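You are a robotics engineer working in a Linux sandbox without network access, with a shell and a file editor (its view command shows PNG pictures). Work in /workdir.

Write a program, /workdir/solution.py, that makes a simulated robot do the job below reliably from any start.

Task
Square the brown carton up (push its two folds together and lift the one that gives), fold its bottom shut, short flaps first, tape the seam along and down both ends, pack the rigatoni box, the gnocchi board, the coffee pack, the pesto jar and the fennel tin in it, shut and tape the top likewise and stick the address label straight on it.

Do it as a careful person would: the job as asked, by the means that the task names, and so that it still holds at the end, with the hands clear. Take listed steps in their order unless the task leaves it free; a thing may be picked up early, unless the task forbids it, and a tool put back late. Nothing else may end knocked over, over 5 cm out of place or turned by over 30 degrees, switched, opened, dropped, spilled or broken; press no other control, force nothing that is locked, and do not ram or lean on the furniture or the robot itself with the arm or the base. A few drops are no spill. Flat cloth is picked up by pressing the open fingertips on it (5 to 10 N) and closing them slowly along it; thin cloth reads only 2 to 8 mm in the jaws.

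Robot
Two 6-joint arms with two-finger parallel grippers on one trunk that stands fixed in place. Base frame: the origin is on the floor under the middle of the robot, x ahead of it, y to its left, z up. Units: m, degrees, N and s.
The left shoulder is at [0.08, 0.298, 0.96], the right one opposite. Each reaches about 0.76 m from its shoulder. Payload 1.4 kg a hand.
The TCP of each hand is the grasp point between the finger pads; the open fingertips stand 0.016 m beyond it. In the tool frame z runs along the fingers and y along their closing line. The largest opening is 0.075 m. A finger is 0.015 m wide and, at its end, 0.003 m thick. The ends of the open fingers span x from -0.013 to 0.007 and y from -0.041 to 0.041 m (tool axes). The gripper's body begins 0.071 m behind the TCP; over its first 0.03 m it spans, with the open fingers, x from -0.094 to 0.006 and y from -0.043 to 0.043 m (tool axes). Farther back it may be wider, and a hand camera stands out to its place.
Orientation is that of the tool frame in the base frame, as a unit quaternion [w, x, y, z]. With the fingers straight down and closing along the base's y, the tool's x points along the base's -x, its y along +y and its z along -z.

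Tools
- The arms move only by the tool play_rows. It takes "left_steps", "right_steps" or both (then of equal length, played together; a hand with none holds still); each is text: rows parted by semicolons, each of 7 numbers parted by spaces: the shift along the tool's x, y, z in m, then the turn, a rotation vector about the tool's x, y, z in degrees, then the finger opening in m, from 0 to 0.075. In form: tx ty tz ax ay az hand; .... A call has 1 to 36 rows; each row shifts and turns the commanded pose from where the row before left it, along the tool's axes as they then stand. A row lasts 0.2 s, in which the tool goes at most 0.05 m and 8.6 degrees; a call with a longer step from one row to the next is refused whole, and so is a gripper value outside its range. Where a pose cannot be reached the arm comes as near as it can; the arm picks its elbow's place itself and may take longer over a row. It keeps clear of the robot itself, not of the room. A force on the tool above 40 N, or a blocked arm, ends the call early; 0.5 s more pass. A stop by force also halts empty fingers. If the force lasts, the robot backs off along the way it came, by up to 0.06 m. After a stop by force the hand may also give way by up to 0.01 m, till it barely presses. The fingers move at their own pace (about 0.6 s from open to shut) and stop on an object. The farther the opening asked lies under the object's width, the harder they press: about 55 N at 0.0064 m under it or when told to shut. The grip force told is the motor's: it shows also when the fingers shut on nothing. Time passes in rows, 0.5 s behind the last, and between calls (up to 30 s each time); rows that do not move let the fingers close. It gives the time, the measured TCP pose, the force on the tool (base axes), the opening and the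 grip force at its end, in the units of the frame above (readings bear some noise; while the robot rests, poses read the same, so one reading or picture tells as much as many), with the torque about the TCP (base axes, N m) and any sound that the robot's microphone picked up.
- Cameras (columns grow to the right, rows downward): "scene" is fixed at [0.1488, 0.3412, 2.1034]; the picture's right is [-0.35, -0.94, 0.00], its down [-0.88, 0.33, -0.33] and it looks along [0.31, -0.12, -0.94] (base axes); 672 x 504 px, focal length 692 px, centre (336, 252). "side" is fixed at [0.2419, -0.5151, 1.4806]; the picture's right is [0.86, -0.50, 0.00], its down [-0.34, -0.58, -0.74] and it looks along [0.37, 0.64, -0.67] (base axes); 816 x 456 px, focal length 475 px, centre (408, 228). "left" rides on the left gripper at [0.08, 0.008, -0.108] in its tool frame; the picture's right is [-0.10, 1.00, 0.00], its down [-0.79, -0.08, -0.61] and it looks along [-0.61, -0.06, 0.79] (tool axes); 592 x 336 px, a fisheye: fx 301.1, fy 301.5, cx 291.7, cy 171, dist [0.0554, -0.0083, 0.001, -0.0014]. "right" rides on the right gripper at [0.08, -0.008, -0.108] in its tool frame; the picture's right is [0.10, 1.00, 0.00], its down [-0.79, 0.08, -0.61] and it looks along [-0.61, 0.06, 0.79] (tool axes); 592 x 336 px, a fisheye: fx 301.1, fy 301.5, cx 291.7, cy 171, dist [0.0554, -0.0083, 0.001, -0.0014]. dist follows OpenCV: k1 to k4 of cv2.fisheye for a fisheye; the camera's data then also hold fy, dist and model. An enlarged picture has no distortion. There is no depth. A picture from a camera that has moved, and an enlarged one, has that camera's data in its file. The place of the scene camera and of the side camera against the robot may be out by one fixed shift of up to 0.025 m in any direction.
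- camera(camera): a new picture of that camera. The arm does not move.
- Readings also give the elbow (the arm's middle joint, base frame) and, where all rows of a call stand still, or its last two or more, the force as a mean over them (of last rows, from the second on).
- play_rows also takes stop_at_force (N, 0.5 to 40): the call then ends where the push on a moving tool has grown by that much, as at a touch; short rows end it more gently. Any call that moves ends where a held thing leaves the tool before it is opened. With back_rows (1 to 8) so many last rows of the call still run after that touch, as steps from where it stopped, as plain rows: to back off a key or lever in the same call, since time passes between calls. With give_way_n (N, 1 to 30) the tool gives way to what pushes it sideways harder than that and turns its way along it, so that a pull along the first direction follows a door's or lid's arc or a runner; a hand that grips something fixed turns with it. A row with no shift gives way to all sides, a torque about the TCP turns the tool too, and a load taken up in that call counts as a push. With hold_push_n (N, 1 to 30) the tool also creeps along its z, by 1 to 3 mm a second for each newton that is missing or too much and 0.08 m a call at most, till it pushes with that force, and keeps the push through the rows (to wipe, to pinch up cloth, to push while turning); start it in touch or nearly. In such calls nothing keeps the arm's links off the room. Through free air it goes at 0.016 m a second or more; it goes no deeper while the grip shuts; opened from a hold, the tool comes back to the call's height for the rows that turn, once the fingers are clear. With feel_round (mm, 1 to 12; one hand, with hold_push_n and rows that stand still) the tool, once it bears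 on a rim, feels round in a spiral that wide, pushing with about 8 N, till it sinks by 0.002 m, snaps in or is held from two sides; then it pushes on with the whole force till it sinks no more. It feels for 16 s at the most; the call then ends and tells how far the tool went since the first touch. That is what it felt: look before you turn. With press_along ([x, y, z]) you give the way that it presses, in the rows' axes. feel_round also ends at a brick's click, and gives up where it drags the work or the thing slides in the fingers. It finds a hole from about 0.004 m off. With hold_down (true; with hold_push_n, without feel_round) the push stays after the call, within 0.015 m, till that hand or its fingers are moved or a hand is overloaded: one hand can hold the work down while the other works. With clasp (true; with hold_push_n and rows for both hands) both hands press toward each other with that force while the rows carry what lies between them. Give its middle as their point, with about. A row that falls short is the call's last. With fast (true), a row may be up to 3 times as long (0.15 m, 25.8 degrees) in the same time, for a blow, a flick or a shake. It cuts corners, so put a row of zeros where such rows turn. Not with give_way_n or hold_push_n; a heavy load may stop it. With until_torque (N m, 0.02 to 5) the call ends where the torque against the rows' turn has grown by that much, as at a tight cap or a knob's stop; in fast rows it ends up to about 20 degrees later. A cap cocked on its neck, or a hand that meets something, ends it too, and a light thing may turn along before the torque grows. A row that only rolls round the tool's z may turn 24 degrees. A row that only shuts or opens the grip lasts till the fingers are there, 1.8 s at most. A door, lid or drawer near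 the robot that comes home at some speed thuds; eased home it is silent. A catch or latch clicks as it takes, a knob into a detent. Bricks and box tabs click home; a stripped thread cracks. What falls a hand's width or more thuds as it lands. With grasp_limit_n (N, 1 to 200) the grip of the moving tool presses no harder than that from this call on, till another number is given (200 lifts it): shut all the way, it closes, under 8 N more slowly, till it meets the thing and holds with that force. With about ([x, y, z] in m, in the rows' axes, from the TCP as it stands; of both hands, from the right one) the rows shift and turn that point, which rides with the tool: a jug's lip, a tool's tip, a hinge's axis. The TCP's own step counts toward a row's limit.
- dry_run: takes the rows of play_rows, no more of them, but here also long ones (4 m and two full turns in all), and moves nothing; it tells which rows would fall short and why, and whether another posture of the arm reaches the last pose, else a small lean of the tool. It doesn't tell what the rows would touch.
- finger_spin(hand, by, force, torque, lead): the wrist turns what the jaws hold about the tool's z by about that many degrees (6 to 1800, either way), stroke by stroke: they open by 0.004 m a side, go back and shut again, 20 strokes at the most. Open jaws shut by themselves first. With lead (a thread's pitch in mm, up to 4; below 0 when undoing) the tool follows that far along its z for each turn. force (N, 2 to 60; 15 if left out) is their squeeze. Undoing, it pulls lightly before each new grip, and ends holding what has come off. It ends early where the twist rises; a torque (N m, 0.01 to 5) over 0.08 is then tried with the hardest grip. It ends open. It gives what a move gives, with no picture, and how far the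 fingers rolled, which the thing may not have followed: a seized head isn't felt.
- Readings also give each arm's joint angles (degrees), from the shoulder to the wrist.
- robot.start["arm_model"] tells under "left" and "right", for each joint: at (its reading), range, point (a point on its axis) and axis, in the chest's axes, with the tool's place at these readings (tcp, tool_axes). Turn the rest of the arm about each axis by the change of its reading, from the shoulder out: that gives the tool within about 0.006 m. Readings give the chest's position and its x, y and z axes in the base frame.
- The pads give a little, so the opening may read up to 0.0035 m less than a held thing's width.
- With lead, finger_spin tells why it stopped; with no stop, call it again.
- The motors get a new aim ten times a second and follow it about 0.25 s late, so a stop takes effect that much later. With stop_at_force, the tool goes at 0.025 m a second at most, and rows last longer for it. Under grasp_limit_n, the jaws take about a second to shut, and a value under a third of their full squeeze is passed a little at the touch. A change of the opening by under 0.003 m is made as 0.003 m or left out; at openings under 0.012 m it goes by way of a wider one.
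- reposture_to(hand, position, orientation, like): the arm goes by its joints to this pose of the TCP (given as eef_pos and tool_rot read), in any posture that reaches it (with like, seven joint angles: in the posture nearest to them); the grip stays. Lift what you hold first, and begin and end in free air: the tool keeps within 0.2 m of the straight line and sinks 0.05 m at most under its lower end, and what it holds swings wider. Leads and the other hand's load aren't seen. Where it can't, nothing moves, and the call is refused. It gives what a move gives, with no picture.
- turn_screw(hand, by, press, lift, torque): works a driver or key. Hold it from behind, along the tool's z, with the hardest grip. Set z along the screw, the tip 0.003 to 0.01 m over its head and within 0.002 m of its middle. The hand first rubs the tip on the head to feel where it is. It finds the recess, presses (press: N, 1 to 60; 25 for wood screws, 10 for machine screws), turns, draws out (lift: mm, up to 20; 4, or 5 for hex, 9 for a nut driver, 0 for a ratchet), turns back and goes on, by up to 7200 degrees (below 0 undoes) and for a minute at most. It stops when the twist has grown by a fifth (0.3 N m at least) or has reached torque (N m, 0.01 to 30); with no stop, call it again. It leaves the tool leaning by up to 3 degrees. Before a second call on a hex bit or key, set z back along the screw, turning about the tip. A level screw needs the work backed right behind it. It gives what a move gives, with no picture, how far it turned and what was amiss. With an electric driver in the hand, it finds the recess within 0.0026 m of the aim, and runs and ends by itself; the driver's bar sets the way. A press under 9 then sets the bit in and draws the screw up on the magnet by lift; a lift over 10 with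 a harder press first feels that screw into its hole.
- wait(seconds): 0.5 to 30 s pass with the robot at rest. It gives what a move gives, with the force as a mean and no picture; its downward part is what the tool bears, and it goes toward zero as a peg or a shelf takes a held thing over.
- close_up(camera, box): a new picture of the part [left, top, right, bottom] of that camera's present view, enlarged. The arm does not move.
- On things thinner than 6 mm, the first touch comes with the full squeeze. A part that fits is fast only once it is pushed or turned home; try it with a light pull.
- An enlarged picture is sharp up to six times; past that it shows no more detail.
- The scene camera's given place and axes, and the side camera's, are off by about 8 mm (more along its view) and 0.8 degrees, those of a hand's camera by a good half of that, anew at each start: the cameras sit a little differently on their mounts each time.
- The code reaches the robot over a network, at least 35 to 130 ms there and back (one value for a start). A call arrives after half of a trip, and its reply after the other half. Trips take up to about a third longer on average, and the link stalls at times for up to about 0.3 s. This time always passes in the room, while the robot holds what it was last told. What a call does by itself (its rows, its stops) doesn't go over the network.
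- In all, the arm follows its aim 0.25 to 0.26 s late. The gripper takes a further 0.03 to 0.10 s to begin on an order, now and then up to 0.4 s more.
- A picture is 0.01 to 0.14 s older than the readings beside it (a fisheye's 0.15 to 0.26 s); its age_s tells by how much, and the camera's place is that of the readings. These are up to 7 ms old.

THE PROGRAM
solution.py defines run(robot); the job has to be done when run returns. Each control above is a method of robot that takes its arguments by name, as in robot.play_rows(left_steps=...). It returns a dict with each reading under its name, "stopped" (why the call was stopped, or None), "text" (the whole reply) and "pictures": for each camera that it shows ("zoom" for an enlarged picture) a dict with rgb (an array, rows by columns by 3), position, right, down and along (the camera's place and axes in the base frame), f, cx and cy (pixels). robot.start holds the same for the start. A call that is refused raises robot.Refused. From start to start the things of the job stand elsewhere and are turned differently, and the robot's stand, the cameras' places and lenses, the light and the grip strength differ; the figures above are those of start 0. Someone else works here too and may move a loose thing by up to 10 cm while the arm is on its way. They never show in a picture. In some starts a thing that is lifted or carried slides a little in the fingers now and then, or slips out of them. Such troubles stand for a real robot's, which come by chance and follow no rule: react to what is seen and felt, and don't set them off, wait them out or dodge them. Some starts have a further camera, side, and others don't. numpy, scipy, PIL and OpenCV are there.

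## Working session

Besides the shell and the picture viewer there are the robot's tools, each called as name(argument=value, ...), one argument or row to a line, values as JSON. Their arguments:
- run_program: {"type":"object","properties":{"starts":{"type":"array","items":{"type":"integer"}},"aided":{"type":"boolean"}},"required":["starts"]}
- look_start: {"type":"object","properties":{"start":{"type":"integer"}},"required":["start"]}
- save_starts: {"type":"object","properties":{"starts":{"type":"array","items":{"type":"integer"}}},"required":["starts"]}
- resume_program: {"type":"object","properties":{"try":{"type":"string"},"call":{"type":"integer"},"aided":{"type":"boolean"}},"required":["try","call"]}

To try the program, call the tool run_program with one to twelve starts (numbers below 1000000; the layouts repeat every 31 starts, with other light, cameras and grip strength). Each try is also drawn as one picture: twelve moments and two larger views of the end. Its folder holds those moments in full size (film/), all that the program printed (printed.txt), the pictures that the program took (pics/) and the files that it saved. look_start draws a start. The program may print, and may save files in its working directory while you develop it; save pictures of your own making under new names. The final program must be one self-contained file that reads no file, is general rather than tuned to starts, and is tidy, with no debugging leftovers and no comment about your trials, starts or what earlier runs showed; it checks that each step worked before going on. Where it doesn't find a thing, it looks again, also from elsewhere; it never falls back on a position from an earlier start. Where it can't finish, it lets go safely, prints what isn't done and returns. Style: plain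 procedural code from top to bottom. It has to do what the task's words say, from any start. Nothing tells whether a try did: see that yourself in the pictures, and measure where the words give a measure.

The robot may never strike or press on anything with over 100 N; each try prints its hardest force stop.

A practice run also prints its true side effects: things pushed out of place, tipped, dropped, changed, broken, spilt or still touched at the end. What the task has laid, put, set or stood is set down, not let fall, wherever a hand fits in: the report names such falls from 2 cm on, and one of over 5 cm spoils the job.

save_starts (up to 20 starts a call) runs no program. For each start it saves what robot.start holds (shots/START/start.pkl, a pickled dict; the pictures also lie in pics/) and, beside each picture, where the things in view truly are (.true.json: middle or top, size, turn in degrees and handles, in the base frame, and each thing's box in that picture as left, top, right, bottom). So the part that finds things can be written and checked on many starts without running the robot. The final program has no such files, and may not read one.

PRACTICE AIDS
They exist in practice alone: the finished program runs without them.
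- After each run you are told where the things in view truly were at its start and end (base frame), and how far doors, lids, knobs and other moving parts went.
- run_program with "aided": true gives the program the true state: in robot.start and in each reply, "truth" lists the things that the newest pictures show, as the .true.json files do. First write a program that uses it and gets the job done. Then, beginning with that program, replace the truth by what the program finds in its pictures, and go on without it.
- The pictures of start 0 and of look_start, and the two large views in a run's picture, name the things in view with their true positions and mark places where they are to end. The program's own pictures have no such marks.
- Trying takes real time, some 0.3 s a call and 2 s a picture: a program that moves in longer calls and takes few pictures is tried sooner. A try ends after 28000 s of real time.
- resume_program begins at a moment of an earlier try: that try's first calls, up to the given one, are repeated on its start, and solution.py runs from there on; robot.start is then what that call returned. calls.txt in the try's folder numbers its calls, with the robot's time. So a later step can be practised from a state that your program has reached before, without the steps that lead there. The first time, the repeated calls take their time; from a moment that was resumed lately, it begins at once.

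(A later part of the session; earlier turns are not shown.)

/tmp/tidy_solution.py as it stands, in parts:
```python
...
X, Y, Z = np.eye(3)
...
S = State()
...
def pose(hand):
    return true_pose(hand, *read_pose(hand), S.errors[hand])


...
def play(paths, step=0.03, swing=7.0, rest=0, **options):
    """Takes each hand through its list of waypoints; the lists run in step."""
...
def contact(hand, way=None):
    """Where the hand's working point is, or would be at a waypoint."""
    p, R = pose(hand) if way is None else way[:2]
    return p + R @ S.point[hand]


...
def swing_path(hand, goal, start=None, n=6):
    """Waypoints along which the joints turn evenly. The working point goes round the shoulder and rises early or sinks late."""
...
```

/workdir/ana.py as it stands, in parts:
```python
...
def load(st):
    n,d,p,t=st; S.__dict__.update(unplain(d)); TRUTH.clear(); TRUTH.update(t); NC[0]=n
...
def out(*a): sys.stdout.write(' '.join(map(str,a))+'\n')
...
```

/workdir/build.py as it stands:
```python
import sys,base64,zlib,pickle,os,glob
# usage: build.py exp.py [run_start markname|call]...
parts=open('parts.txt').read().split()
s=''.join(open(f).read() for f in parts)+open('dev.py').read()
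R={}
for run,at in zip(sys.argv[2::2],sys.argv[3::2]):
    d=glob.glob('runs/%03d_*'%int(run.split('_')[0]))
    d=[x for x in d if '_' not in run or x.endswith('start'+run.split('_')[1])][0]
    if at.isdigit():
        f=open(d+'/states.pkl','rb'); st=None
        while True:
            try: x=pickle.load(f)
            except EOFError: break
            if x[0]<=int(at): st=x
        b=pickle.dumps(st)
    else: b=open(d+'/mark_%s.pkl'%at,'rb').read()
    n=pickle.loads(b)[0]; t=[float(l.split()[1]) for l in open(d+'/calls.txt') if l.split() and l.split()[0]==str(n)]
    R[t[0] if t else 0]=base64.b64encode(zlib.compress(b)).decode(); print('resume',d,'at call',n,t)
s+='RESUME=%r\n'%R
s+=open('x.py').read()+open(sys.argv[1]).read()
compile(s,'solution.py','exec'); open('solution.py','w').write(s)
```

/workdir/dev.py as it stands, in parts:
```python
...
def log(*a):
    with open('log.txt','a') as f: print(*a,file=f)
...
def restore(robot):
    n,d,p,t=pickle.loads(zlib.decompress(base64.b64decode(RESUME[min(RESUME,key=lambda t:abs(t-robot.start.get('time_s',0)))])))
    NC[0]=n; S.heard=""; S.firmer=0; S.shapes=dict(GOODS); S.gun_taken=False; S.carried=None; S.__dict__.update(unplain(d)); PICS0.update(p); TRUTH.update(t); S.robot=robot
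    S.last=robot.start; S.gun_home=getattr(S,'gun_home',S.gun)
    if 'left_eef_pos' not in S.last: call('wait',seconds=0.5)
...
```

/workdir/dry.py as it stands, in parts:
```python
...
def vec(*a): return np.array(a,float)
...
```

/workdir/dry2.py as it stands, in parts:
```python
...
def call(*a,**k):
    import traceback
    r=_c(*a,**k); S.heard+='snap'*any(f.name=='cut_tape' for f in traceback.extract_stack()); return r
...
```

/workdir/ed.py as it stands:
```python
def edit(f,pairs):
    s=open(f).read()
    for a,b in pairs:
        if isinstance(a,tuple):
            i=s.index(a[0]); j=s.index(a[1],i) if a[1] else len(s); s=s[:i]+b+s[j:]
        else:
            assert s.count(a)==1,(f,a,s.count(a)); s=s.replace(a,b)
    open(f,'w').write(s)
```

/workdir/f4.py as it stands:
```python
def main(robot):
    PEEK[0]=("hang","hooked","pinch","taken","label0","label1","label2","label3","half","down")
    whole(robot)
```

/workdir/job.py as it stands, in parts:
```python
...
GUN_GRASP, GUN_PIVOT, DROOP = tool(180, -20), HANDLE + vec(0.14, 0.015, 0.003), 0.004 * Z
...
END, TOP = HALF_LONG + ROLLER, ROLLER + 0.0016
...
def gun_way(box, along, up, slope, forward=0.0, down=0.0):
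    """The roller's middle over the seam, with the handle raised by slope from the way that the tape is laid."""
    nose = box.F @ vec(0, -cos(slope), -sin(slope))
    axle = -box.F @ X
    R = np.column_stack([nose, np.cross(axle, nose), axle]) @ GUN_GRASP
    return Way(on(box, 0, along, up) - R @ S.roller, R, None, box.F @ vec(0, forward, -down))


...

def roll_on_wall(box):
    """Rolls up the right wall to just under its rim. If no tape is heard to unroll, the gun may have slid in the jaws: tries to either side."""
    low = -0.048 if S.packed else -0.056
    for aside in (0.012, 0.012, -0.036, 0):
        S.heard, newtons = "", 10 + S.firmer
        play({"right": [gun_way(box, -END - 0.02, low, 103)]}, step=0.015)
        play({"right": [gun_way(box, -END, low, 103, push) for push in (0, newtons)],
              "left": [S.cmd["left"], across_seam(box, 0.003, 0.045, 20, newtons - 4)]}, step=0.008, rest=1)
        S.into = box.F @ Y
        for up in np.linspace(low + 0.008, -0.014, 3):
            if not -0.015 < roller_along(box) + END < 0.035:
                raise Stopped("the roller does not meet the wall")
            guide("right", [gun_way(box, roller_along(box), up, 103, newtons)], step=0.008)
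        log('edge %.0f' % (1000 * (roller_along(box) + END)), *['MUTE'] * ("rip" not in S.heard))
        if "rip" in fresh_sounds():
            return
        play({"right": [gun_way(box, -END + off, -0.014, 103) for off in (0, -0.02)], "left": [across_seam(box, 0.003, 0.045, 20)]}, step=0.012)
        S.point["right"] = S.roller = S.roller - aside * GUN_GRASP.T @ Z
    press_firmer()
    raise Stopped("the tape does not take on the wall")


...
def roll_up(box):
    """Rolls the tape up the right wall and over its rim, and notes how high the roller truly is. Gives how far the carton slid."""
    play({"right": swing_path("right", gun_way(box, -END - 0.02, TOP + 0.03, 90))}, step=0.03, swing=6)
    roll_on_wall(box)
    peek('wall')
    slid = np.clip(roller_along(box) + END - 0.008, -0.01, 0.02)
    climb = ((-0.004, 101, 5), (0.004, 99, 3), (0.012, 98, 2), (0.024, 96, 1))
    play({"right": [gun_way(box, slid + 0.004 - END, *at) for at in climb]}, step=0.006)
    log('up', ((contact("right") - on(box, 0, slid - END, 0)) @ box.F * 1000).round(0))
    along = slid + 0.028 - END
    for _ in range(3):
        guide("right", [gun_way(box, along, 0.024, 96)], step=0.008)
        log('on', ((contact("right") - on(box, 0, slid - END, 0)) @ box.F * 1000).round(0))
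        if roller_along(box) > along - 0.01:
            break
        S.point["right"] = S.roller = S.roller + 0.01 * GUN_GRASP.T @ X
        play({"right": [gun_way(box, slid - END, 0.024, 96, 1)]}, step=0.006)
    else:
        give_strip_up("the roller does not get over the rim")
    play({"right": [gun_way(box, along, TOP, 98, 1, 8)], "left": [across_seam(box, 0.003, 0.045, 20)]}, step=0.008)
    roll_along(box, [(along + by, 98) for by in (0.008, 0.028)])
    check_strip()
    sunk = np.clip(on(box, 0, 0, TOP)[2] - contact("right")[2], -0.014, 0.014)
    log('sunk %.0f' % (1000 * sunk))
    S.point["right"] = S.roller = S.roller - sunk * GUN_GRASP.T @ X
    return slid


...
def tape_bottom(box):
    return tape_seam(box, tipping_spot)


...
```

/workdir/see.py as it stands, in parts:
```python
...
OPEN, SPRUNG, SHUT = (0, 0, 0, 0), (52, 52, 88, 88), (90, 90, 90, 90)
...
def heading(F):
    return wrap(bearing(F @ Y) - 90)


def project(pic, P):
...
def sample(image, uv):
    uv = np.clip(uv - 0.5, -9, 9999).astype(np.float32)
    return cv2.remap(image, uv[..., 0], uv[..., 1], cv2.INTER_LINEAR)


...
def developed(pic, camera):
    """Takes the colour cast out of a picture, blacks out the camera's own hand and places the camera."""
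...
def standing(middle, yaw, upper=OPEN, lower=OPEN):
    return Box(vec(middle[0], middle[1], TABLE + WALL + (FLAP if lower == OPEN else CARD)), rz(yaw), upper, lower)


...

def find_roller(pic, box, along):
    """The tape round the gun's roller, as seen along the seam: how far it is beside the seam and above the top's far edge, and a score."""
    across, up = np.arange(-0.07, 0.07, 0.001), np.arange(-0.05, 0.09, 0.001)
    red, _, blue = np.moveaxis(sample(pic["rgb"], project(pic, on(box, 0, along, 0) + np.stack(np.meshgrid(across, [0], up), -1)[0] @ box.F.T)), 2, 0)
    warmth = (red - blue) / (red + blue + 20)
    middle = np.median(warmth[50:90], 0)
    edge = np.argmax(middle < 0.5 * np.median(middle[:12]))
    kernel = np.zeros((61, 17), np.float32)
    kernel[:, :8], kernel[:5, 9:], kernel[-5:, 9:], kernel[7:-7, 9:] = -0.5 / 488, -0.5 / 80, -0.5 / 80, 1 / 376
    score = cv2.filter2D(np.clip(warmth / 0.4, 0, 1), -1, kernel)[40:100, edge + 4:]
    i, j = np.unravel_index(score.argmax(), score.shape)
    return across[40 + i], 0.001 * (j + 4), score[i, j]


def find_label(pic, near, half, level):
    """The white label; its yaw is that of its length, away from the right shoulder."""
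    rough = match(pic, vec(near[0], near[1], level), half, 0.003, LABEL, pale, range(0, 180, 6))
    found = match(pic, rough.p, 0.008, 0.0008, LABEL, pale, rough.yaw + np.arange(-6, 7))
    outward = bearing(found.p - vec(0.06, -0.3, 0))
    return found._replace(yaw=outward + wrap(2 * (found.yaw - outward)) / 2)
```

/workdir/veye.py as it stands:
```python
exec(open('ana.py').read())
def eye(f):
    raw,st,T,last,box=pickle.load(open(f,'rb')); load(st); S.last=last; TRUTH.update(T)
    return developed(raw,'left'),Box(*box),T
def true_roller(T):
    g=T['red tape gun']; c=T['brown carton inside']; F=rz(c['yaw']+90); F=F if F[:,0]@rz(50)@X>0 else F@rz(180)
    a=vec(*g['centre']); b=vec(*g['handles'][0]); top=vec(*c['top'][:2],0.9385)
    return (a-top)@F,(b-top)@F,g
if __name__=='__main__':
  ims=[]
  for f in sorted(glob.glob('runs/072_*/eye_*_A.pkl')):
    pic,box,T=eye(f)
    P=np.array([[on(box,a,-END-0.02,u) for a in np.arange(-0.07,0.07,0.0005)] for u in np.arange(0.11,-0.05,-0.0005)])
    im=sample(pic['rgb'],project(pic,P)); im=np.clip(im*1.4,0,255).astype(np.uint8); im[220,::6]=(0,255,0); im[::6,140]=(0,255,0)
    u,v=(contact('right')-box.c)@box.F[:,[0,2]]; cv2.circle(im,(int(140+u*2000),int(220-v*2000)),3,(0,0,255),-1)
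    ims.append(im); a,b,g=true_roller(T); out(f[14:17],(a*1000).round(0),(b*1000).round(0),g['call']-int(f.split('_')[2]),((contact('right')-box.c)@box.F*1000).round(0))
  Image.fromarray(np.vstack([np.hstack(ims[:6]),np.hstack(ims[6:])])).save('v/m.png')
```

```bash
cd /workdir; export OMP_NUM_THREADS=1 OPENBLAS_NUM_THREADS=1; cat > veye3.py <<'E'
__name__='x'; exec(open('veye.py').read())
import re
for d in sorted(glob.glob('runs/072_*')):
  s=''
  for tag in 'ABUH':
    f=glob.glob(d+'/eye_*_%s.pkl'%tag)[0]; pic,box,T=eye(f); rd=(contact('right')-box.c)@box.F; a,b,g=true_roller(T)
    s+=' %s %.0f(%.0f)'%(tag,1000*(b+2.07*(a-b))[0],1000*rd[0])
    if tag=='B':
      raw=pickle.load(open(f,'rb'))[0]; x,gap,sc=find_roller(dict(pic,rgb=raw['rgb']/S.white['left'].astype(np.float32)),box,rd[1]-0.012); e='seen %.0f up %.0f'%(1000*x,1000*(gap-0.005-rd[2]+TOP))
  out(d[14:],s,e,re.findall('sunk.*',open(d+'/log.txt').read()))
E
python3 veye3.py
```

```text
100  A -9(-1) B -7(-0) U -4(5) H -7(2) seen -9 up -4 ['sunk -2']
64  A -5(-3) B -5(-2) U -6(2) H -5(1) seen -9 up -6 ['sunk -9']
69  A -8(-3) B -8(-3) U -2(5) H -3(3) seen -6 up -2 ['sunk -4']
75  A -6(-3) B -3(-2) U 1(3) H -1(1) seen -8 up -6 ['sunk -5']
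80  A -4(-2) B -7(-3) U -3(2) H -6(1) seen -5 up -10 ['sunk -10']
82  A -4(-0) B -3(-0) U -2(3) H 1(5) seen -1 up 4 ['sunk 4']
83  A -2(-0) B -2(0) U 3(3) H 3(3) seen -2 up 12 ['sunk 12']
85  A -1(1) B -2(2) U -3(5) H 2(7) seen -4 up -1 ['sunk 1']
86  A -11(-3) B -11(-4) U -7(4) H -8(2) seen -11 up -5 ['sunk -5']
87  A 5(-1) B 6(-0) U 7(4) H 6(3) seen 2 up 3 ['sunk 2']
89  A 1(-2) B 3(-1) U 6(4) H 2(-2) seen 3 up -7 ['sunk -5']
91  A -4(-2) B -3(-1) U 3(4) H -0(-0) seen -2 up -5 ['sunk -4']
```

```bash
cd /workdir; export OMP_NUM_THREADS=1 OPENBLAS_NUM_THREADS=1; cat > /tmp/e4.py <<'E'
import sys; sys.path.insert(0,'/workdir')
from ed import edit
edit('see.py',[
(('def find_roller(','def find_label('),'''def find_roller(box, along):
    """Looks along the seam from the left hand. Gives how far the roller's tape is beside it and above its far end, and a score."""
    def patch(breadth, height, aside, above):
        return np.roll(cv2.blur(np.clip(warmth / 0.4, 0, 1), (height, breadth)), (-aside, -above), (0, 1))

    raw = call("camera", camera="left")["pictures"]["left"]
    P = np.stack(np.meshgrid(np.arange(-0.07, 0.07, 0.001), [along], np.arange(-0.05, 0.09, 0.001)), -1)[0]
    uv = project(developed(raw, "left"), box.c + P @ box.F.T)
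    red, _, blue = np.moveaxis(sample(raw["rgb"], uv) / S.white["left"], 2, 0)
    warmth = (red - blue) / (red + blue + 20)
    profile = np.percentile(warmth[15:110], 75, axis=0)
    plain = profile < 0.5 * np.median(profile[:12])
    edge = plain[:55].argmax()
    score = patch(47, 7, 0, 4) - 0.5 * patch(61, 7, 0, -4) - 0.25 * (patch(5, 7, -28, 4) + patch(5, 7, 28, 4))
    score = score[35:105, edge + 4:-8]
    i, j = np.unravel_index(score.argmax(), score.shape)
    return P[35 + i, 0, 0], 0.001 * (j + 4), score[i, j] * plain[edge]


''')])
edit('job.py',[
('''def roll_on_wall(box):''','''def sight_roller(box):
    """Holds the roller beyond the seam's right end and notes where it truly is, since the gun may have slid in the jaws."""
    play({"right": swing_path("right", gun_way(box, -END - 0.02, TOP + 0.04, 92))}, step=0.03, swing=6)
    for height in (0.02, 0.035, 0.01):
        play({"right": [gun_way(box, -END - 0.02, TOP + height, 97)]}, step=0.01, rest=1)
        across, along, up = (contact("right") - box.c) @ box.F
        beside, gap, score = find_roller(box, along - 0.012)
        off = vec(beside + 0.002 - across, 0, gap - 0.005 + TOP - up)
        log('sight %.2f' % score, (off[::2] * 1000).round(0))
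        if score > 0.55:
            S.point["right"] = S.roller = S.roller + pose("right")[1].T @ box.F @ off
            if np.linalg.norm(off) < 0.012:
                return


def roll_on_wall(box):'''),
('''    play({"right": swing_path("right", gun_way(box, -END - 0.02, TOP + 0.03, 90))}, step=0.03, swing=6)
    roll_on_wall(box)''','''    sight_roller(box)
    roll_on_wall(box)'''),
])
E
python3 /tmp/e4.py; cat > veye2.py <<'E'
__name__='x'; exec(open('veye.py').read())
for tag in 'AB':
  s=''
  for f in sorted(glob.glob('runs/072_*/eye_*_%s.pkl'%tag)):
    pic,box,T=eye(f); raw=pickle.load(open(f,'rb'))[0]; call=lambda *a,**k:{'pictures':{'left':raw}}
    rd=(contact('right')-box.c)@box.F; x,gap,sc=find_roller(box,rd[1]-0.012); s+=' %.0f/%.0f/%.2f'%(1000*x,1000*(gap-0.005+TOP-rd[2]),sc)
  out(s)
for tag in 'U':
  s=''
  for f in sorted(glob.glob('runs/072_*/eye_*_%s.pkl'%tag)):
    pic,box,T=eye(f); raw=pickle.load(open(f,'rb'))[0]; call=lambda *a,**k:{'pictures':{'left':raw}}
    s+=' %.2f'%find_roller(box,-0.157)[2]
  out(s)
E
python3 veye2.py; echo "G['find_roller']=lambda box,along:(-0.002,(G['contact']('right')-box.c)[2]-G['TOP']+0.005,0.9)" >> dry2.py; python3 dry.py f4.py 0 7 2>&1 | tail -5 | cut -c1-400; cat > h2.py <<'E'
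def main(robot):
    restore(robot); PEEK[0]=("half","down")
    m,F,_=S.around[0]; box=standing(m[:2],heading(F),SPRUNG,OPEN); log(box.c)
    tape_bottom(box)
E
python3 build.py h2.py 072_86 turn0
```

```text
 -8/2/0.90 -10/-8/0.88 -5/7/0.90 -10/-8/0.85 -3/-12/0.89 -1/3/0.89 -1/21/0.90 -4/-1/0.90 -10/-7/0.91 2/1/0.89 0/-8/0.87 -2/-3/0.92
 -9/-5/0.87 -9/-6/0.90 -6/-3/0.87 -8/-6/0.87 -5/-10/0.84 -1/4/0.89 -3/11/0.89 -4/-1/0.90 -11/-5/0.87 2/2/0.89 3/-7/0.89 -2/-5/0.89
 0.00 0.63 0.00 0.69 0.00 0.00 0.00 0.00 0.00 0.00 0.60 0.00
0 41,-3/0 41,-2/0 41,-4/0 44,-4/0 42,-4/0 42,-12/50 45,-8/0 44,-7/0 43,-17/0 42,-6/0 45,-11/50 41,-4/-15 | r:tried 23/0 r:sight_ro 16/0 l:cut_tape 16/0 l:tried 16/0 70 42 [-0.1  0.   0. ] 0 low 0 sight 0.90 [-0.  0.] end [ 0.  0. -0.] sight 0.90 [-0.  0.] end [ 0. -0. -0.] 
7 41,-14/0 41,-13/0 41,-14/0 42,-4/0 42,-12/50 45,-8/0 44,-7/0 43,-17/0 42,-6/0 46,-12/50 46,-4/-15 | r:tried 23/0 l:cut_tape 16/0 l:tried 16/0 45 35 [ 0.    0.06 11.  ] 0 cof 59 low 0 sight 0.90 [-0.  0.] end [ 0.  0. -0.] sight 0.90 [-0.  0.] end [ 0. -0. -0.] 
resume runs/072_start86 at call 185 [341.3]
```

```bash
cd /workdir; export OMP_NUM_THREADS=1 OPENBLAS_NUM_THREADS=1; cat > veye4.py <<'E'
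__name__='x'; exec(open('veye.py').read())
for d in sorted(glob.glob('runs/072_*')):
  s=''
  for tag in 'ABH':
    f=glob.glob(d+'/eye_*_%s.pkl'%tag)[0]; pic,box,T=eye(f); rd=(contact('right')-box.c)@box.F; a,b,g=true_roller(T)
    raw=pickle.load(open(f,'rb'))[0]; call=lambda *a,**k:{'pictures':{'left':raw}}; x,gap,sc=find_roller(box,rd[1]-0.012)
    nose=pose('right')[1]@GUN_GRASP.T@X@box.F
    s+=' | %s az %.0f rd %.0f gap %.0f slope %.0f/%.0f age %.2f'%(tag,1000*a[2],1000*rd[2],1000*gap,np.degrees(np.arctan2(b[2]-a[2],b[1]-a[1])),np.degrees(np.arctan2(-nose[2],-nose[1])),raw.get('age_s',0))
  out(d[14:],s)
E
python3 veye4.py
```

```text
100  | A az 178 rd 44 gap 38 slope 80/91 age 0.16 | B az 152 rd 26 gap 12 slope 87/98 age 0.17 | H az 146 rd 14 gap 64 slope 87/98 age 0.17
64  | A az 174 rd 43 gap 27 slope 81/91 age 0.19 | B az 148 rd 24 gap 10 slope 88/98 age 0.21 | H az 146 rd 14 gap 64 slope 87/97 age 0.20
69  | A az 182 rd 44 gap 43 slope 80/91 age 0.17 | B az 148 rd 23 gap 11 slope 89/99 age 0.19 | H az 146 rd 14 gap 66 slope 88/98 age 0.19
75  | A az 176 rd 44 gap 27 slope 81/91 age 0.23 | B az 148 rd 25 gap 10 slope 88/98 age 0.22 | H az 146 rd 14 gap 65 slope 87/98 age 0.22
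80  | A az 168 rd 43 gap 22 slope 81/91 age 0.19 | B az 144 rd 25 gap 6 slope 88/98 age 0.18 | H az 144 rd 14 gap 60 slope 88/98 age 0.20
82  | A az 182 rd 43 gap 37 slope 82/92 age 0.20 | B az 156 rd 22 gap 18 slope 88/98 age 0.22 | H az 146 rd 15 gap 65 slope 87/98 age 0.20
83  | A az 195 rd 44 gap 57 slope 81/91 age 0.19 | B az 164 rd 24 gap 27 slope 88/98 age 0.18 | H az 146 rd 13 gap 64 slope 87/97 age 0.19
85  | A az 178 rd 42 gap 32 slope 81/91 age 0.19 | B az 154 rd 25 gap 15 slope 88/98 age 0.17 | H az 146 rd 14 gap 63 slope 86/97 age 0.18
86  | A az 170 rd 41 gap 25 slope 81/91 age 0.24 | B az 144 rd 22 gap 9 slope 88/98 age 0.22 | H az 146 rd 13 gap 63 slope 87/97 age 0.22
87  | A az 182 rd 44 gap 37 slope 81/91 age 0.20 | B az 158 rd 26 gap 19 slope 88/98 age 0.20 | H az 144 rd 14 gap 68 slope 88/98 age 0.21
89  | A az 172 rd 42 gap 25 slope 81/91 age 0.21 | B az 148 rd 25 gap 9 slope 88/98 age 0.24 | H az 144 rd 13 gap 65 slope 89/99 age 0.21
91  | A az 176 rd 44 gap 32 slope 80/91 age 0.21 | B az 150 rd 25 gap 11 slope 87/98 age 0.21 | H az 144 rd 15 gap 63 slope 88/99 age 0.20
```

```bash
cd /workdir; export OMP_NUM_THREADS=1 OPENBLAS_NUM_THREADS=1; cat > /tmp/e5.py <<'E'
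import sys; sys.path.insert(0,'/workdir')
from ed import edit
edit('job.py',[
('''TOP + 0.04, 92))}, step=0.03, swing=6)
    for height in (0.02, 0.035, 0.01):
        play({"right": [gun_way(box, -END - 0.02, TOP + height, 97)]}, step=0.01, rest=1)
''','''TOP + 0.04, 90))}, step=0.03, swing=6)
    for height in (0.018, 0.032, 0.008):
        play({"right": [gun_way(box, -END - 0.02, TOP + height + up, slope) for up, slope in ((0.02, 90), (0, 98))]}, step=0.015, rest=2)
''')])
E
python3 /tmp/e5.py; python3 build.py h2.py 072_86 turn0
```

```text
resume runs/072_start86 at call 185 [341.3]
```

resume_program(
  try="072_start86",
  call=185,
  aided=true,
)

```text
start 86: the program ran to its end; ended at 500 s after 78 calls; force stops 0; side effects: none; picture: runs/073_start86/film.png
truly, at the start (base frame, m): brown carton middle [0.336, -0.022, 0.742], turned -95.0 degrees; rigatoni box middle [0.288, 0.162, 0.761], turned 180.0 degrees; brown carton inside top [0.286, -0.018, 0.828], turned -95.0 degrees; gnocchi board middle [0.227, 0.324, 0.748], turned 111.0 degrees; coffee pack middle [0.508, 0.192, 0.76], turned -92.0 degrees; pesto jar middle [0.487, 0.321, 0.766], turned 31.0 degrees; fennel tin middle [0.337, 0.309, 0.76], turned -9.0 degrees; address label middle [0.566, -0.269, 0.815], turned -75.0 degrees; brown carton left bottom flap middle [0.244, 0.021, 0.749], turned to 0.0 degrees (shut 90.0, open 0.0); brown carton front bottom flap middle [0.237, -0.013, 0.742], turned to 0.0 degrees (shut 90.0, open 0.0); brown carton left wall middle [0.339, 0.013, 0.749], turned to 2.0 degrees (shut 90.0, open 0.0); brown carton back bottom flap middle [0.222, -0.182, 0.752], turned to 0.0 degrees (shut 90.0, open 0.0); brown carton back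 wall middle [0.32, -0.191, 0.752], turned to 178.0 degrees (shut 90.0, open 0.0); brown carton left top flap middle [0.433, 0.004, 0.749], turned to 0.0 degrees (shut 90.0, open 0.0); brown carton front top flap middle [0.434, -0.031, 0.742], turned to 0.0 degrees (shut 90.0, open 0.0); brown carton back top flap middle [0.419, -0.2, 0.752], turned to 0.0 degrees (shut 90.0, open 0.0)
truly, at the end (base frame, m): brown carton middle [0.361, -0.064, 0.881], turned -89.0 degrees; rigatoni box middle [0.297, 0.211, 0.761], turned 176.0 degrees; brown carton inside top [0.447, -0.063, 0.931], turned -89.0 degrees; gnocchi board middle [0.227, 0.324, 0.748], turned 111.0 degrees; coffee pack middle [0.512, 0.209, 0.76], turned -95.0 degrees; pesto jar middle [0.487, 0.321, 0.766], turned 31.0 degrees; fennel tin middle [0.337, 0.309, 0.76], turned -9.0 degrees; address label middle [0.566, -0.269, 0.815], turned -75.0 degrees; brown carton right bottom flap middle [0.448, -0.142, 0.933], turned to 90.0 degrees (shut 90.0, open 0.0); brown carton left bottom flap middle [0.447, 0.015, 0.933], turned to 90.0 degrees (shut 90.0, open 0.0); brown carton right wall middle [0.449, -0.185, 0.881], turned to 89.7 degrees (shut 90.0, open 0.0); brown carton left wall middle [0.447, 0.059, 0.881], turned to 89.7 degrees (shut 90.0, open 0.0); brown carton front bottom flap middle [0.404, -0.063, 0.937], turned to 90.2 degrees (shut 90.0, open 0.0); brown carton back bottom flap middle [0.491, -0.063, 0.937], turned to 90.2 degrees (shut 90.0, open 0.0); brown carton right top flap middle [0.449, -0.186, 0.787], turned to -1.0 degrees (shut 90.0, open 0.0); brown carton left top flap middle [0.447, 0.058, 0.787], turned to 1.2 degrees (shut 90.0, open 0.0)
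truly, parts that move: brown carton left bottom flap turns from 90 (shut) to 0 (open) degrees: 0 at the start, -0.3 to 114.5 on the way, 90 at the end; brown carton front bottom flap turns from 90 (shut) to 0 (open) degrees: 0 at the start, -2.3 to 90.3 on the way, 90.2 at the end; brown carton left wall turns from 90 (shut) to 0 (open) degrees: 2 at the start, 2 to 135 on the way, 89.7 at the end; brown carton back bottom flap turns from 90 (shut) to 0 (open) degrees: 0 at the start, -3.1 to 90.3 on the way, 90.2 at the end; brown carton back wall turns from 90 (shut) to 0 (open) degrees: 178 at the start, 45 to 178 on the way, 90.3 at the end; brown carton left top flap turns from 90 (shut) to 0 (open) degrees: 0 at the start, 0 to 1.9 on the way, 1.2 at the end; brown carton front top flap turns from 90 (shut) to 0 (open) degrees: 0 at the start, -0.9 to 3.6 on the way, 0.5 at the end; brown carton back top flap turns from 90 (shut) to 0 (open) degrees: 0 at the start, -2.2 to 2.2 on the way, 1.4 at the end
```

```bash
cd /workdir; mkdir -p bak9; cp kin.py mot.py see.py plan.py job.py pack.py bak9; cat runs/073_start86/log.txt | cut -c1-200 | tail -60
```

```text
[ 0.411 -0.118  0.937]
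<turn0 185 341s>
gun 1.38 1.38 5
gun 1.38 1.45 12
handle 1.41 [-6.  4.] 1.0 17.0
sight 0.89 [-4.  4.]
edge 14
up [-3. 19. 24.]
on [-3. 33. 23.]
sunk -1
216:half
end [-5. -5. -7.]
over [ -2.   9. -16.]
far wall [ -5.  -7. -17.]
231:down
!! 232 heard: snap
cut 52 -7
gun 1.34 1.06 4
gun 1.41 1.50 9
back [-1.  5.] 7.0
L248 41,-12/50 s0.78
L259 45,-7/-0 s0.79
marks [ 2  6 44] [31 30 30 30] [36 36 35 35]
END 263 499.2
```

```bash
cd /workdir; ls runs/073_start86 | head -30; grep -n "def tape_marks" -A45 see.py; grep -n "def is_taped" -A25 job.py
```

```text
calls.txt
film
film.png
loc_248.pkl
loc_259.pkl
log.txt
mark_turn0.pkl
p215_half.pkl
p215_half.png
p230_down.pkl
p230_down.png
pics
printed.txt
solution.py
states.pkl
trace.txt
386:def tape_marks(pic, box, places):
387-    """How much the colour beside the seam differs from that farther out, on its fainter side, at places given as along and up."""
388-    P = np.array([[on(box, across, *place) for across in np.arange(-0.049, 0.05, 0.002)] for place in places])
389-    colours = np.log(sample(cv2.GaussianBlur(pic["rgb"], (0, 0), 1), project(pic, P)) + 10)
390-    change = np.array([side[:, 18:23].mean(1) - side[:, 1:8].mean(1) for side in (colours, colours[:, ::-1])])
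391-    return np.linalg.norm(change - 0.75 * change.mean(2, keepdims=True), axis=2).min(0)
392-
393-
394-def find_hub(pic, near, half):
395-    """The red disc in the middle of the tape gun's roll."""
396-    rough = match(pic, vec(near[0], near[1], TABLE + 0.052), half, 0.003, (0.074,), RED, None)
397-    return match(pic, rough.p, 0.006, 0.001, (0.074,), RED, None)
398-
399-
400-def find_handle(pic, hub):
401-    """The tape gun's red handle; its yaw points toward the roll."""
402-    rough = match(pic, hub, 0.15, 0.003, (0.132, 0.024), RED, range(0, 180, 6), 0.035,
403-                  lambda P: np.abs(np.linalg.norm(P - hub, axis=-1) - 0.13) < 0.015)
404-    found = match(pic, rough.p, 0.012, 0.001, (0.132, 0.024), RED, rough.yaw + np.arange(-6, 7), 0.035)
405-    return found._replace(yaw=wrap(found.yaw + 180 * ((hub - found.p) @ rz(found.yaw) @ X < 0)))
406-
407-
408-def find_roller(box, along):
409-    """Looks along the seam from the left hand. Gives how far the roller's tape is beside it and above its far end, and a score."""
410-    def patch(breadth, height, aside, above):
411-        return np.roll(cv2.blur(np.clip(warmth / 0.4, 0, 1), (height, breadth)), (-aside, -above), (0, 1))
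412-
413-    raw = call("camera", camera="left")["pictures"]["left"]
414-    P = np.stack(np.meshgrid(np.arange(-0.07, 0.07, 0.001), [along], np.arange(-0.05, 0.09, 0.001)), -1)[0]
415-    uv = project(developed(raw, "left"), box.c + P @ box.F.T)
416-    red, _, blue = np.moveaxis(sample(raw["rgb"], uv) / S.white["left"], 2, 0)
417-    warmth = (red - blue) / (red + blue + 20)
418-    profile = np.percentile(warmth[15:110], 75, axis=0)
419-    plain = profile < 0.5 * np.median(profile[:12])
420-    edge = plain[:55].argmax()
421-    score = patch(47, 7, 0, 4) - 0.5 * patch(61, 7, 0, -4) - 0.25 * (patch(5, 7, -28, 4) + patch(5, 7, 28, 4))
422-    score = score[35:105, edge + 4:-8]
423-    i, j = np.unravel_index(score.argmax(), score.shape)
424-    return P[35 + i, 0, 0], 0.001 * (j + 4), score[i, j] * plain[edge]
425-
426-
427-def find_label(pic, near, half, level):
428-    """The white label; its yaw is that of its length, away from the right shoulder."""
429-    rough = match(pic, vec(near[0], near[1], level), half, 0.003, LABEL, pale, range(0, 180, 6))
430-    found = match(pic, rough.p, 0.008, 0.0008, LABEL, pale, rough.yaw + np.arange(-6, 7))
431-    outward = bearing(found.p - vec(0.06, -0.3, 0))
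992:def is_taped(box):
993-    """Whether tape is seen all along the seam and well down both ends."""
994-    watch(box)
995-    scene, *hands = carton_pictures(box)
996-    top = tape_marks(scene, box, [(along, CARD) for along in np.linspace(-0.11, 0.11, 12)])
997-    ends = [tape_marks(pic, box, [(s * (HALF_LONG + 0.002), -down) for down in (0.012, 0.02, 0.028, 0.036)])
998-            for pic, s in zip(hands, SIDE.values())]
999-    log('marks', *[(100 * m).round().astype(int) for m in (np.sort(top)[:3], *ends)])
1000-    return np.sort(top)[1] > 0.032 and np.min(ends) > 0.05
1001-
1002-
1003-def tape_seam(box, next_spot):
1004-    """Tapes the upper seam, puts the gun back, brings the carton to where it is needed next and looks at the tape."""
1005-    strips = 0
1006-    for left in range(7, 0, -1):
1007-        box = bring_carton(box, free_spot(standing((0.42, -0.12), 50, box.upper, box.lower), lambda at: taping(at) + holding(at), (0, 4)))
1008-        need(not S.gun_taken or reaches_gun(S.gun, [GUN_GRASP]), "the tape gun has fallen out of reach")
1009-        mark('turn%d' % bool(S.packed))
1010-        laid = tried(fetch_gun) and tried(lay_tape, box)
1011-        if S.gun_taken:
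1012-            return_gun()
1013-        box = locate(box._replace(upper=SHUT), box._replace(upper=SPRUNG)).box
1014-        if box.upper == SHUT and (laid or left == 1):
1015-            box, strips = bring_carton(box, next_spot()), strips + 1
1016-            if is_taped(box):
1017-                return box
```

```bash
cd /workdir; cat f4.py; cat build.py; cat tidy.py
```

```text
def main(robot):
    PEEK[0]=("hang","hooked","pinch","taken","label0","label1","label2","label3","half","down")
    whole(robot)
import sys,base64,zlib,pickle,os,glob
# usage: build.py exp.py [run_start markname|call]...
parts=open('parts.txt').read().split()
s=''.join(open(f).read() for f in parts)+open('dev.py').read()
R={}
for run,at in zip(sys.argv[2::2],sys.argv[3::2]):
    d=glob.glob('runs/%03d_*'%int(run.split('_')[0]))
    d=[x for x in d if '_' not in run or x.endswith('start'+run.split('_')[1])][0]
    if at.isdigit():
        f=open(d+'/states.pkl','rb'); st=None
        while True:
            try: x=pickle.load(f)
            except EOFError: break
            if x[0]<=int(at): st=x
        b=pickle.dumps(st)
    else: b=open(d+'/mark_%s.pkl'%at,'rb').read()
    n=pickle.loads(b)[0]; t=[float(l.split()[1]) for l in open(d+'/calls.txt') if l.split() and l.split()[0]==str(n)]
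    R[t[0] if t else 0]=base64.b64encode(zlib.compress(b)).decode(); print('resume',d,'at call',n,t)
s+='RESUME=%r\n'%R
s+=open('x.py').read()+open(sys.argv[1]).read()
compile(s,'solution.py','exec'); open('solution.py','w').write(s)
import re,ast,sys
HEAD='''"""Sets a carton up, tapes its bottom, packs five goods in it, tapes its top and labels it."""
'''
s=HEAD+''.join(open(f).read() for f in open('parts.txt').read().split())
s='\n'.join(l for l in s.split('\n') if not re.match(r'\s*(log|peek|mark|inspect)\(|\s*S\.box = box',l))
s=re.sub(r'\n{4,}','\n\n\n',s).rstrip('\n')+'\n'
tree=ast.parse(s)
loads={n.id for n in ast.walk(tree) if isinstance(n,ast.Name) and isinstance(n.ctx,ast.Load)}
for n in tree.body:
    names=[n.name] if isinstance(n,(ast.FunctionDef,ast.ClassDef)) else [x.id for x in ast.walk(n) if isinstance(x,ast.Name) and isinstance(x.ctx,ast.Store)] if isinstance(n,ast.Assign) else []
    for k in names:
        if k not in loads and k!='run': print('unused',k)
    if isinstance(n,ast.FunctionDef):
        L={x.id for x in ast.walk(n) if isinstance(x,ast.Name) and isinstance(x.ctx,ast.Load)}
        W={x.id for x in ast.walk(n) if isinstance(x,ast.Name) and isinstance(x.ctx,ast.Store)}|{a.arg for a in ast.walk(n) if isinstance(a,ast.arg)}
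        if W-L-{'_'}: print('unused in',n.name,W-L-{'_'})
A=[n for n in ast.walk(tree) if isinstance(n,ast.Attribute) and isinstance(n.value,ast.Name) and n.value.id=='S']
print('S unread',{n.attr for n in A if isinstance(n.ctx,ast.Store)}-{n.attr for n in A if isinstance(n.ctx,ast.Load)})
import builtins
defined={x.id for x in ast.walk(tree) if isinstance(x,ast.Name) and isinstance(x.ctx,ast.Store)}|{x.name for x in ast.walk(tree) if isinstance(x,(ast.FunctionDef,ast.ClassDef,ast.ExceptHandler))}|{a.arg for a in ast.walk(tree) if isinstance(a,ast.arg)}|{(a.asname or a.name) for a in ast.walk(tree) if isinstance(a,ast.alias)}|set(dir(builtins))
print('undefined',loads-defined, 'lines',s.count('\n'),'longest',max(map(len,s.split('\n'))))
open(sys.argv[1] if len(sys.argv)>1 else 'solution.py','w').write(s)
```

```bash
cd /workdir; ls runs/073_start86/pics | tail -12; ls runs/073_start86/film; cat runs/073_start86/printed.txt | tail
```

```text
299_zoom.json
299_zoom.png
300_left.json
300_left.png
301_right.json
301_right.png
303_zoom.json
303_zoom.png
304_left.json
304_left.png
305_right.json
305_right.png
00_0s.png
01_28s.png
02_55s.png
03_79s.png
04_106s.png
05_135s.png
06_178s.png
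07_225s.png
08_281s.png
09_342s.png
10_424s.png
11_500s.png
```

View /workdir/runs/073_start86/film.png

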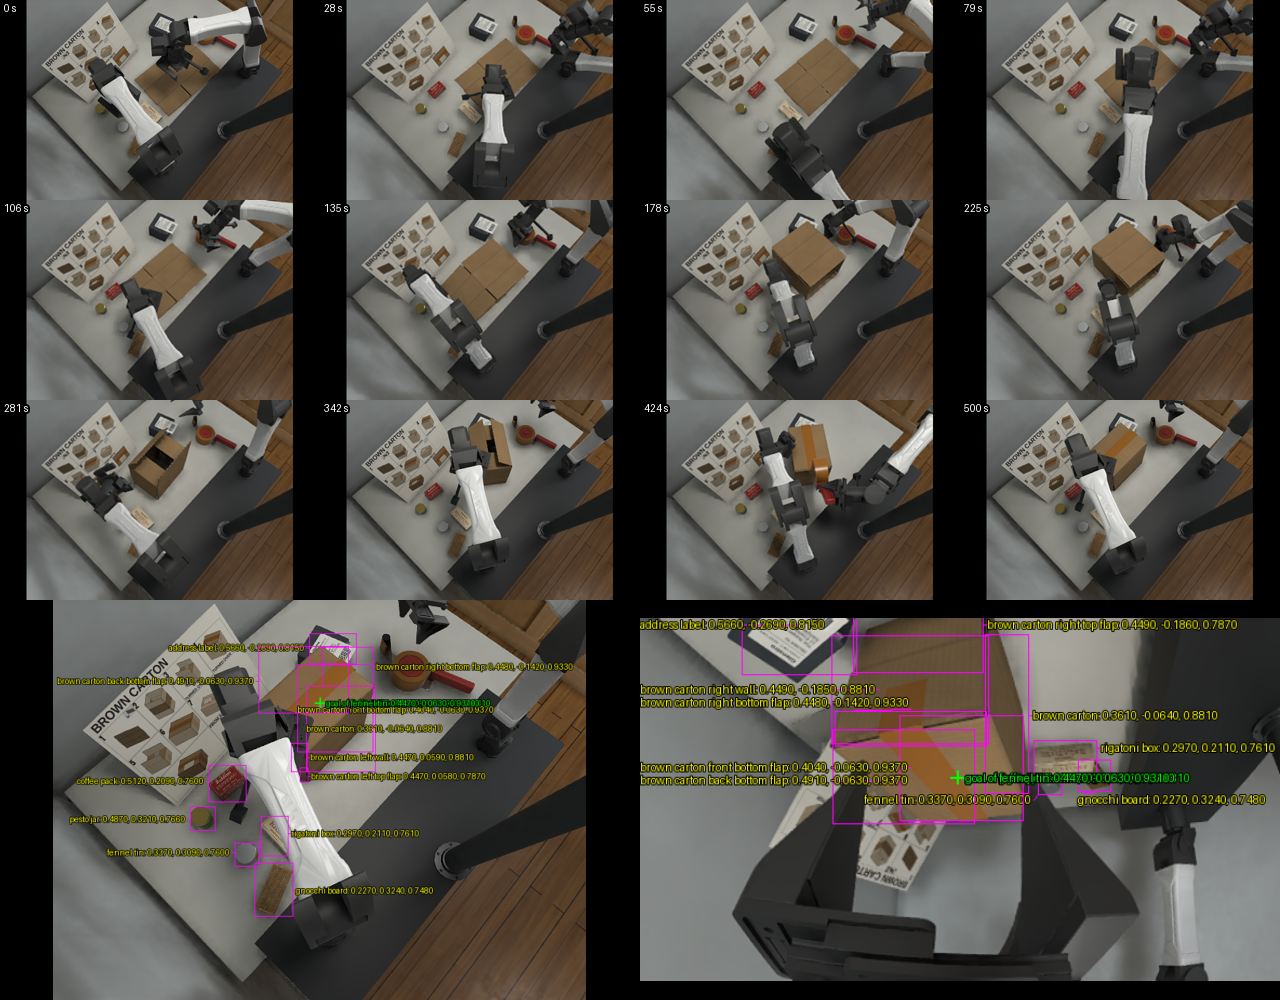

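```bash
cd /workdir; export OMP_NUM_THREADS=1 OPENBLAS_NUM_THREADS=1; python3 tidy.py /tmp/tidy_check.py; timeout 500 python3 dry.py f4.py 0 5 2>&1 | tail -5; python3 build.py f4.py; wc -l solution.py
```

```text
unused in labelling_spot {'box'}
S unread set()
undefined set() lines 2245 longest 159
0 41,-3/0 41,-2/0 41,-4/0 44,-4/0 42,-4/0 42,-12/50 45,-8/0 44,-7/0 43,-17/0 42,-6/0 45,-11/50 41,-4/-15 | r:tried 23/0 r:sight_ro 16/0 l:cut_tape 16/0 l:tried 16/0 70 42 [-0.1  0.   0. ] 0 low 0 sight 0.90 [-0.  0.] end [ 0.  0. -0.] sight 0.90 [-0.  0.] end [ 0. -0. -0.] 
5 42,-12/9 43,-13/9 42,-4/0 42,-12/50 45,-8/0 44,-7/0 43,-17/0 42,-6/0 46,-12/50 46,-4/-15 | r:tried 23/0 l:cut_tape 16/0 l:tried 16/0  low 0 sight 0.90 [-0.  0.] end [ 0.  0. -0.] sight 0.90 [-0.  0.] end [ 0. -0. -0.] 
2436 solution.py
```

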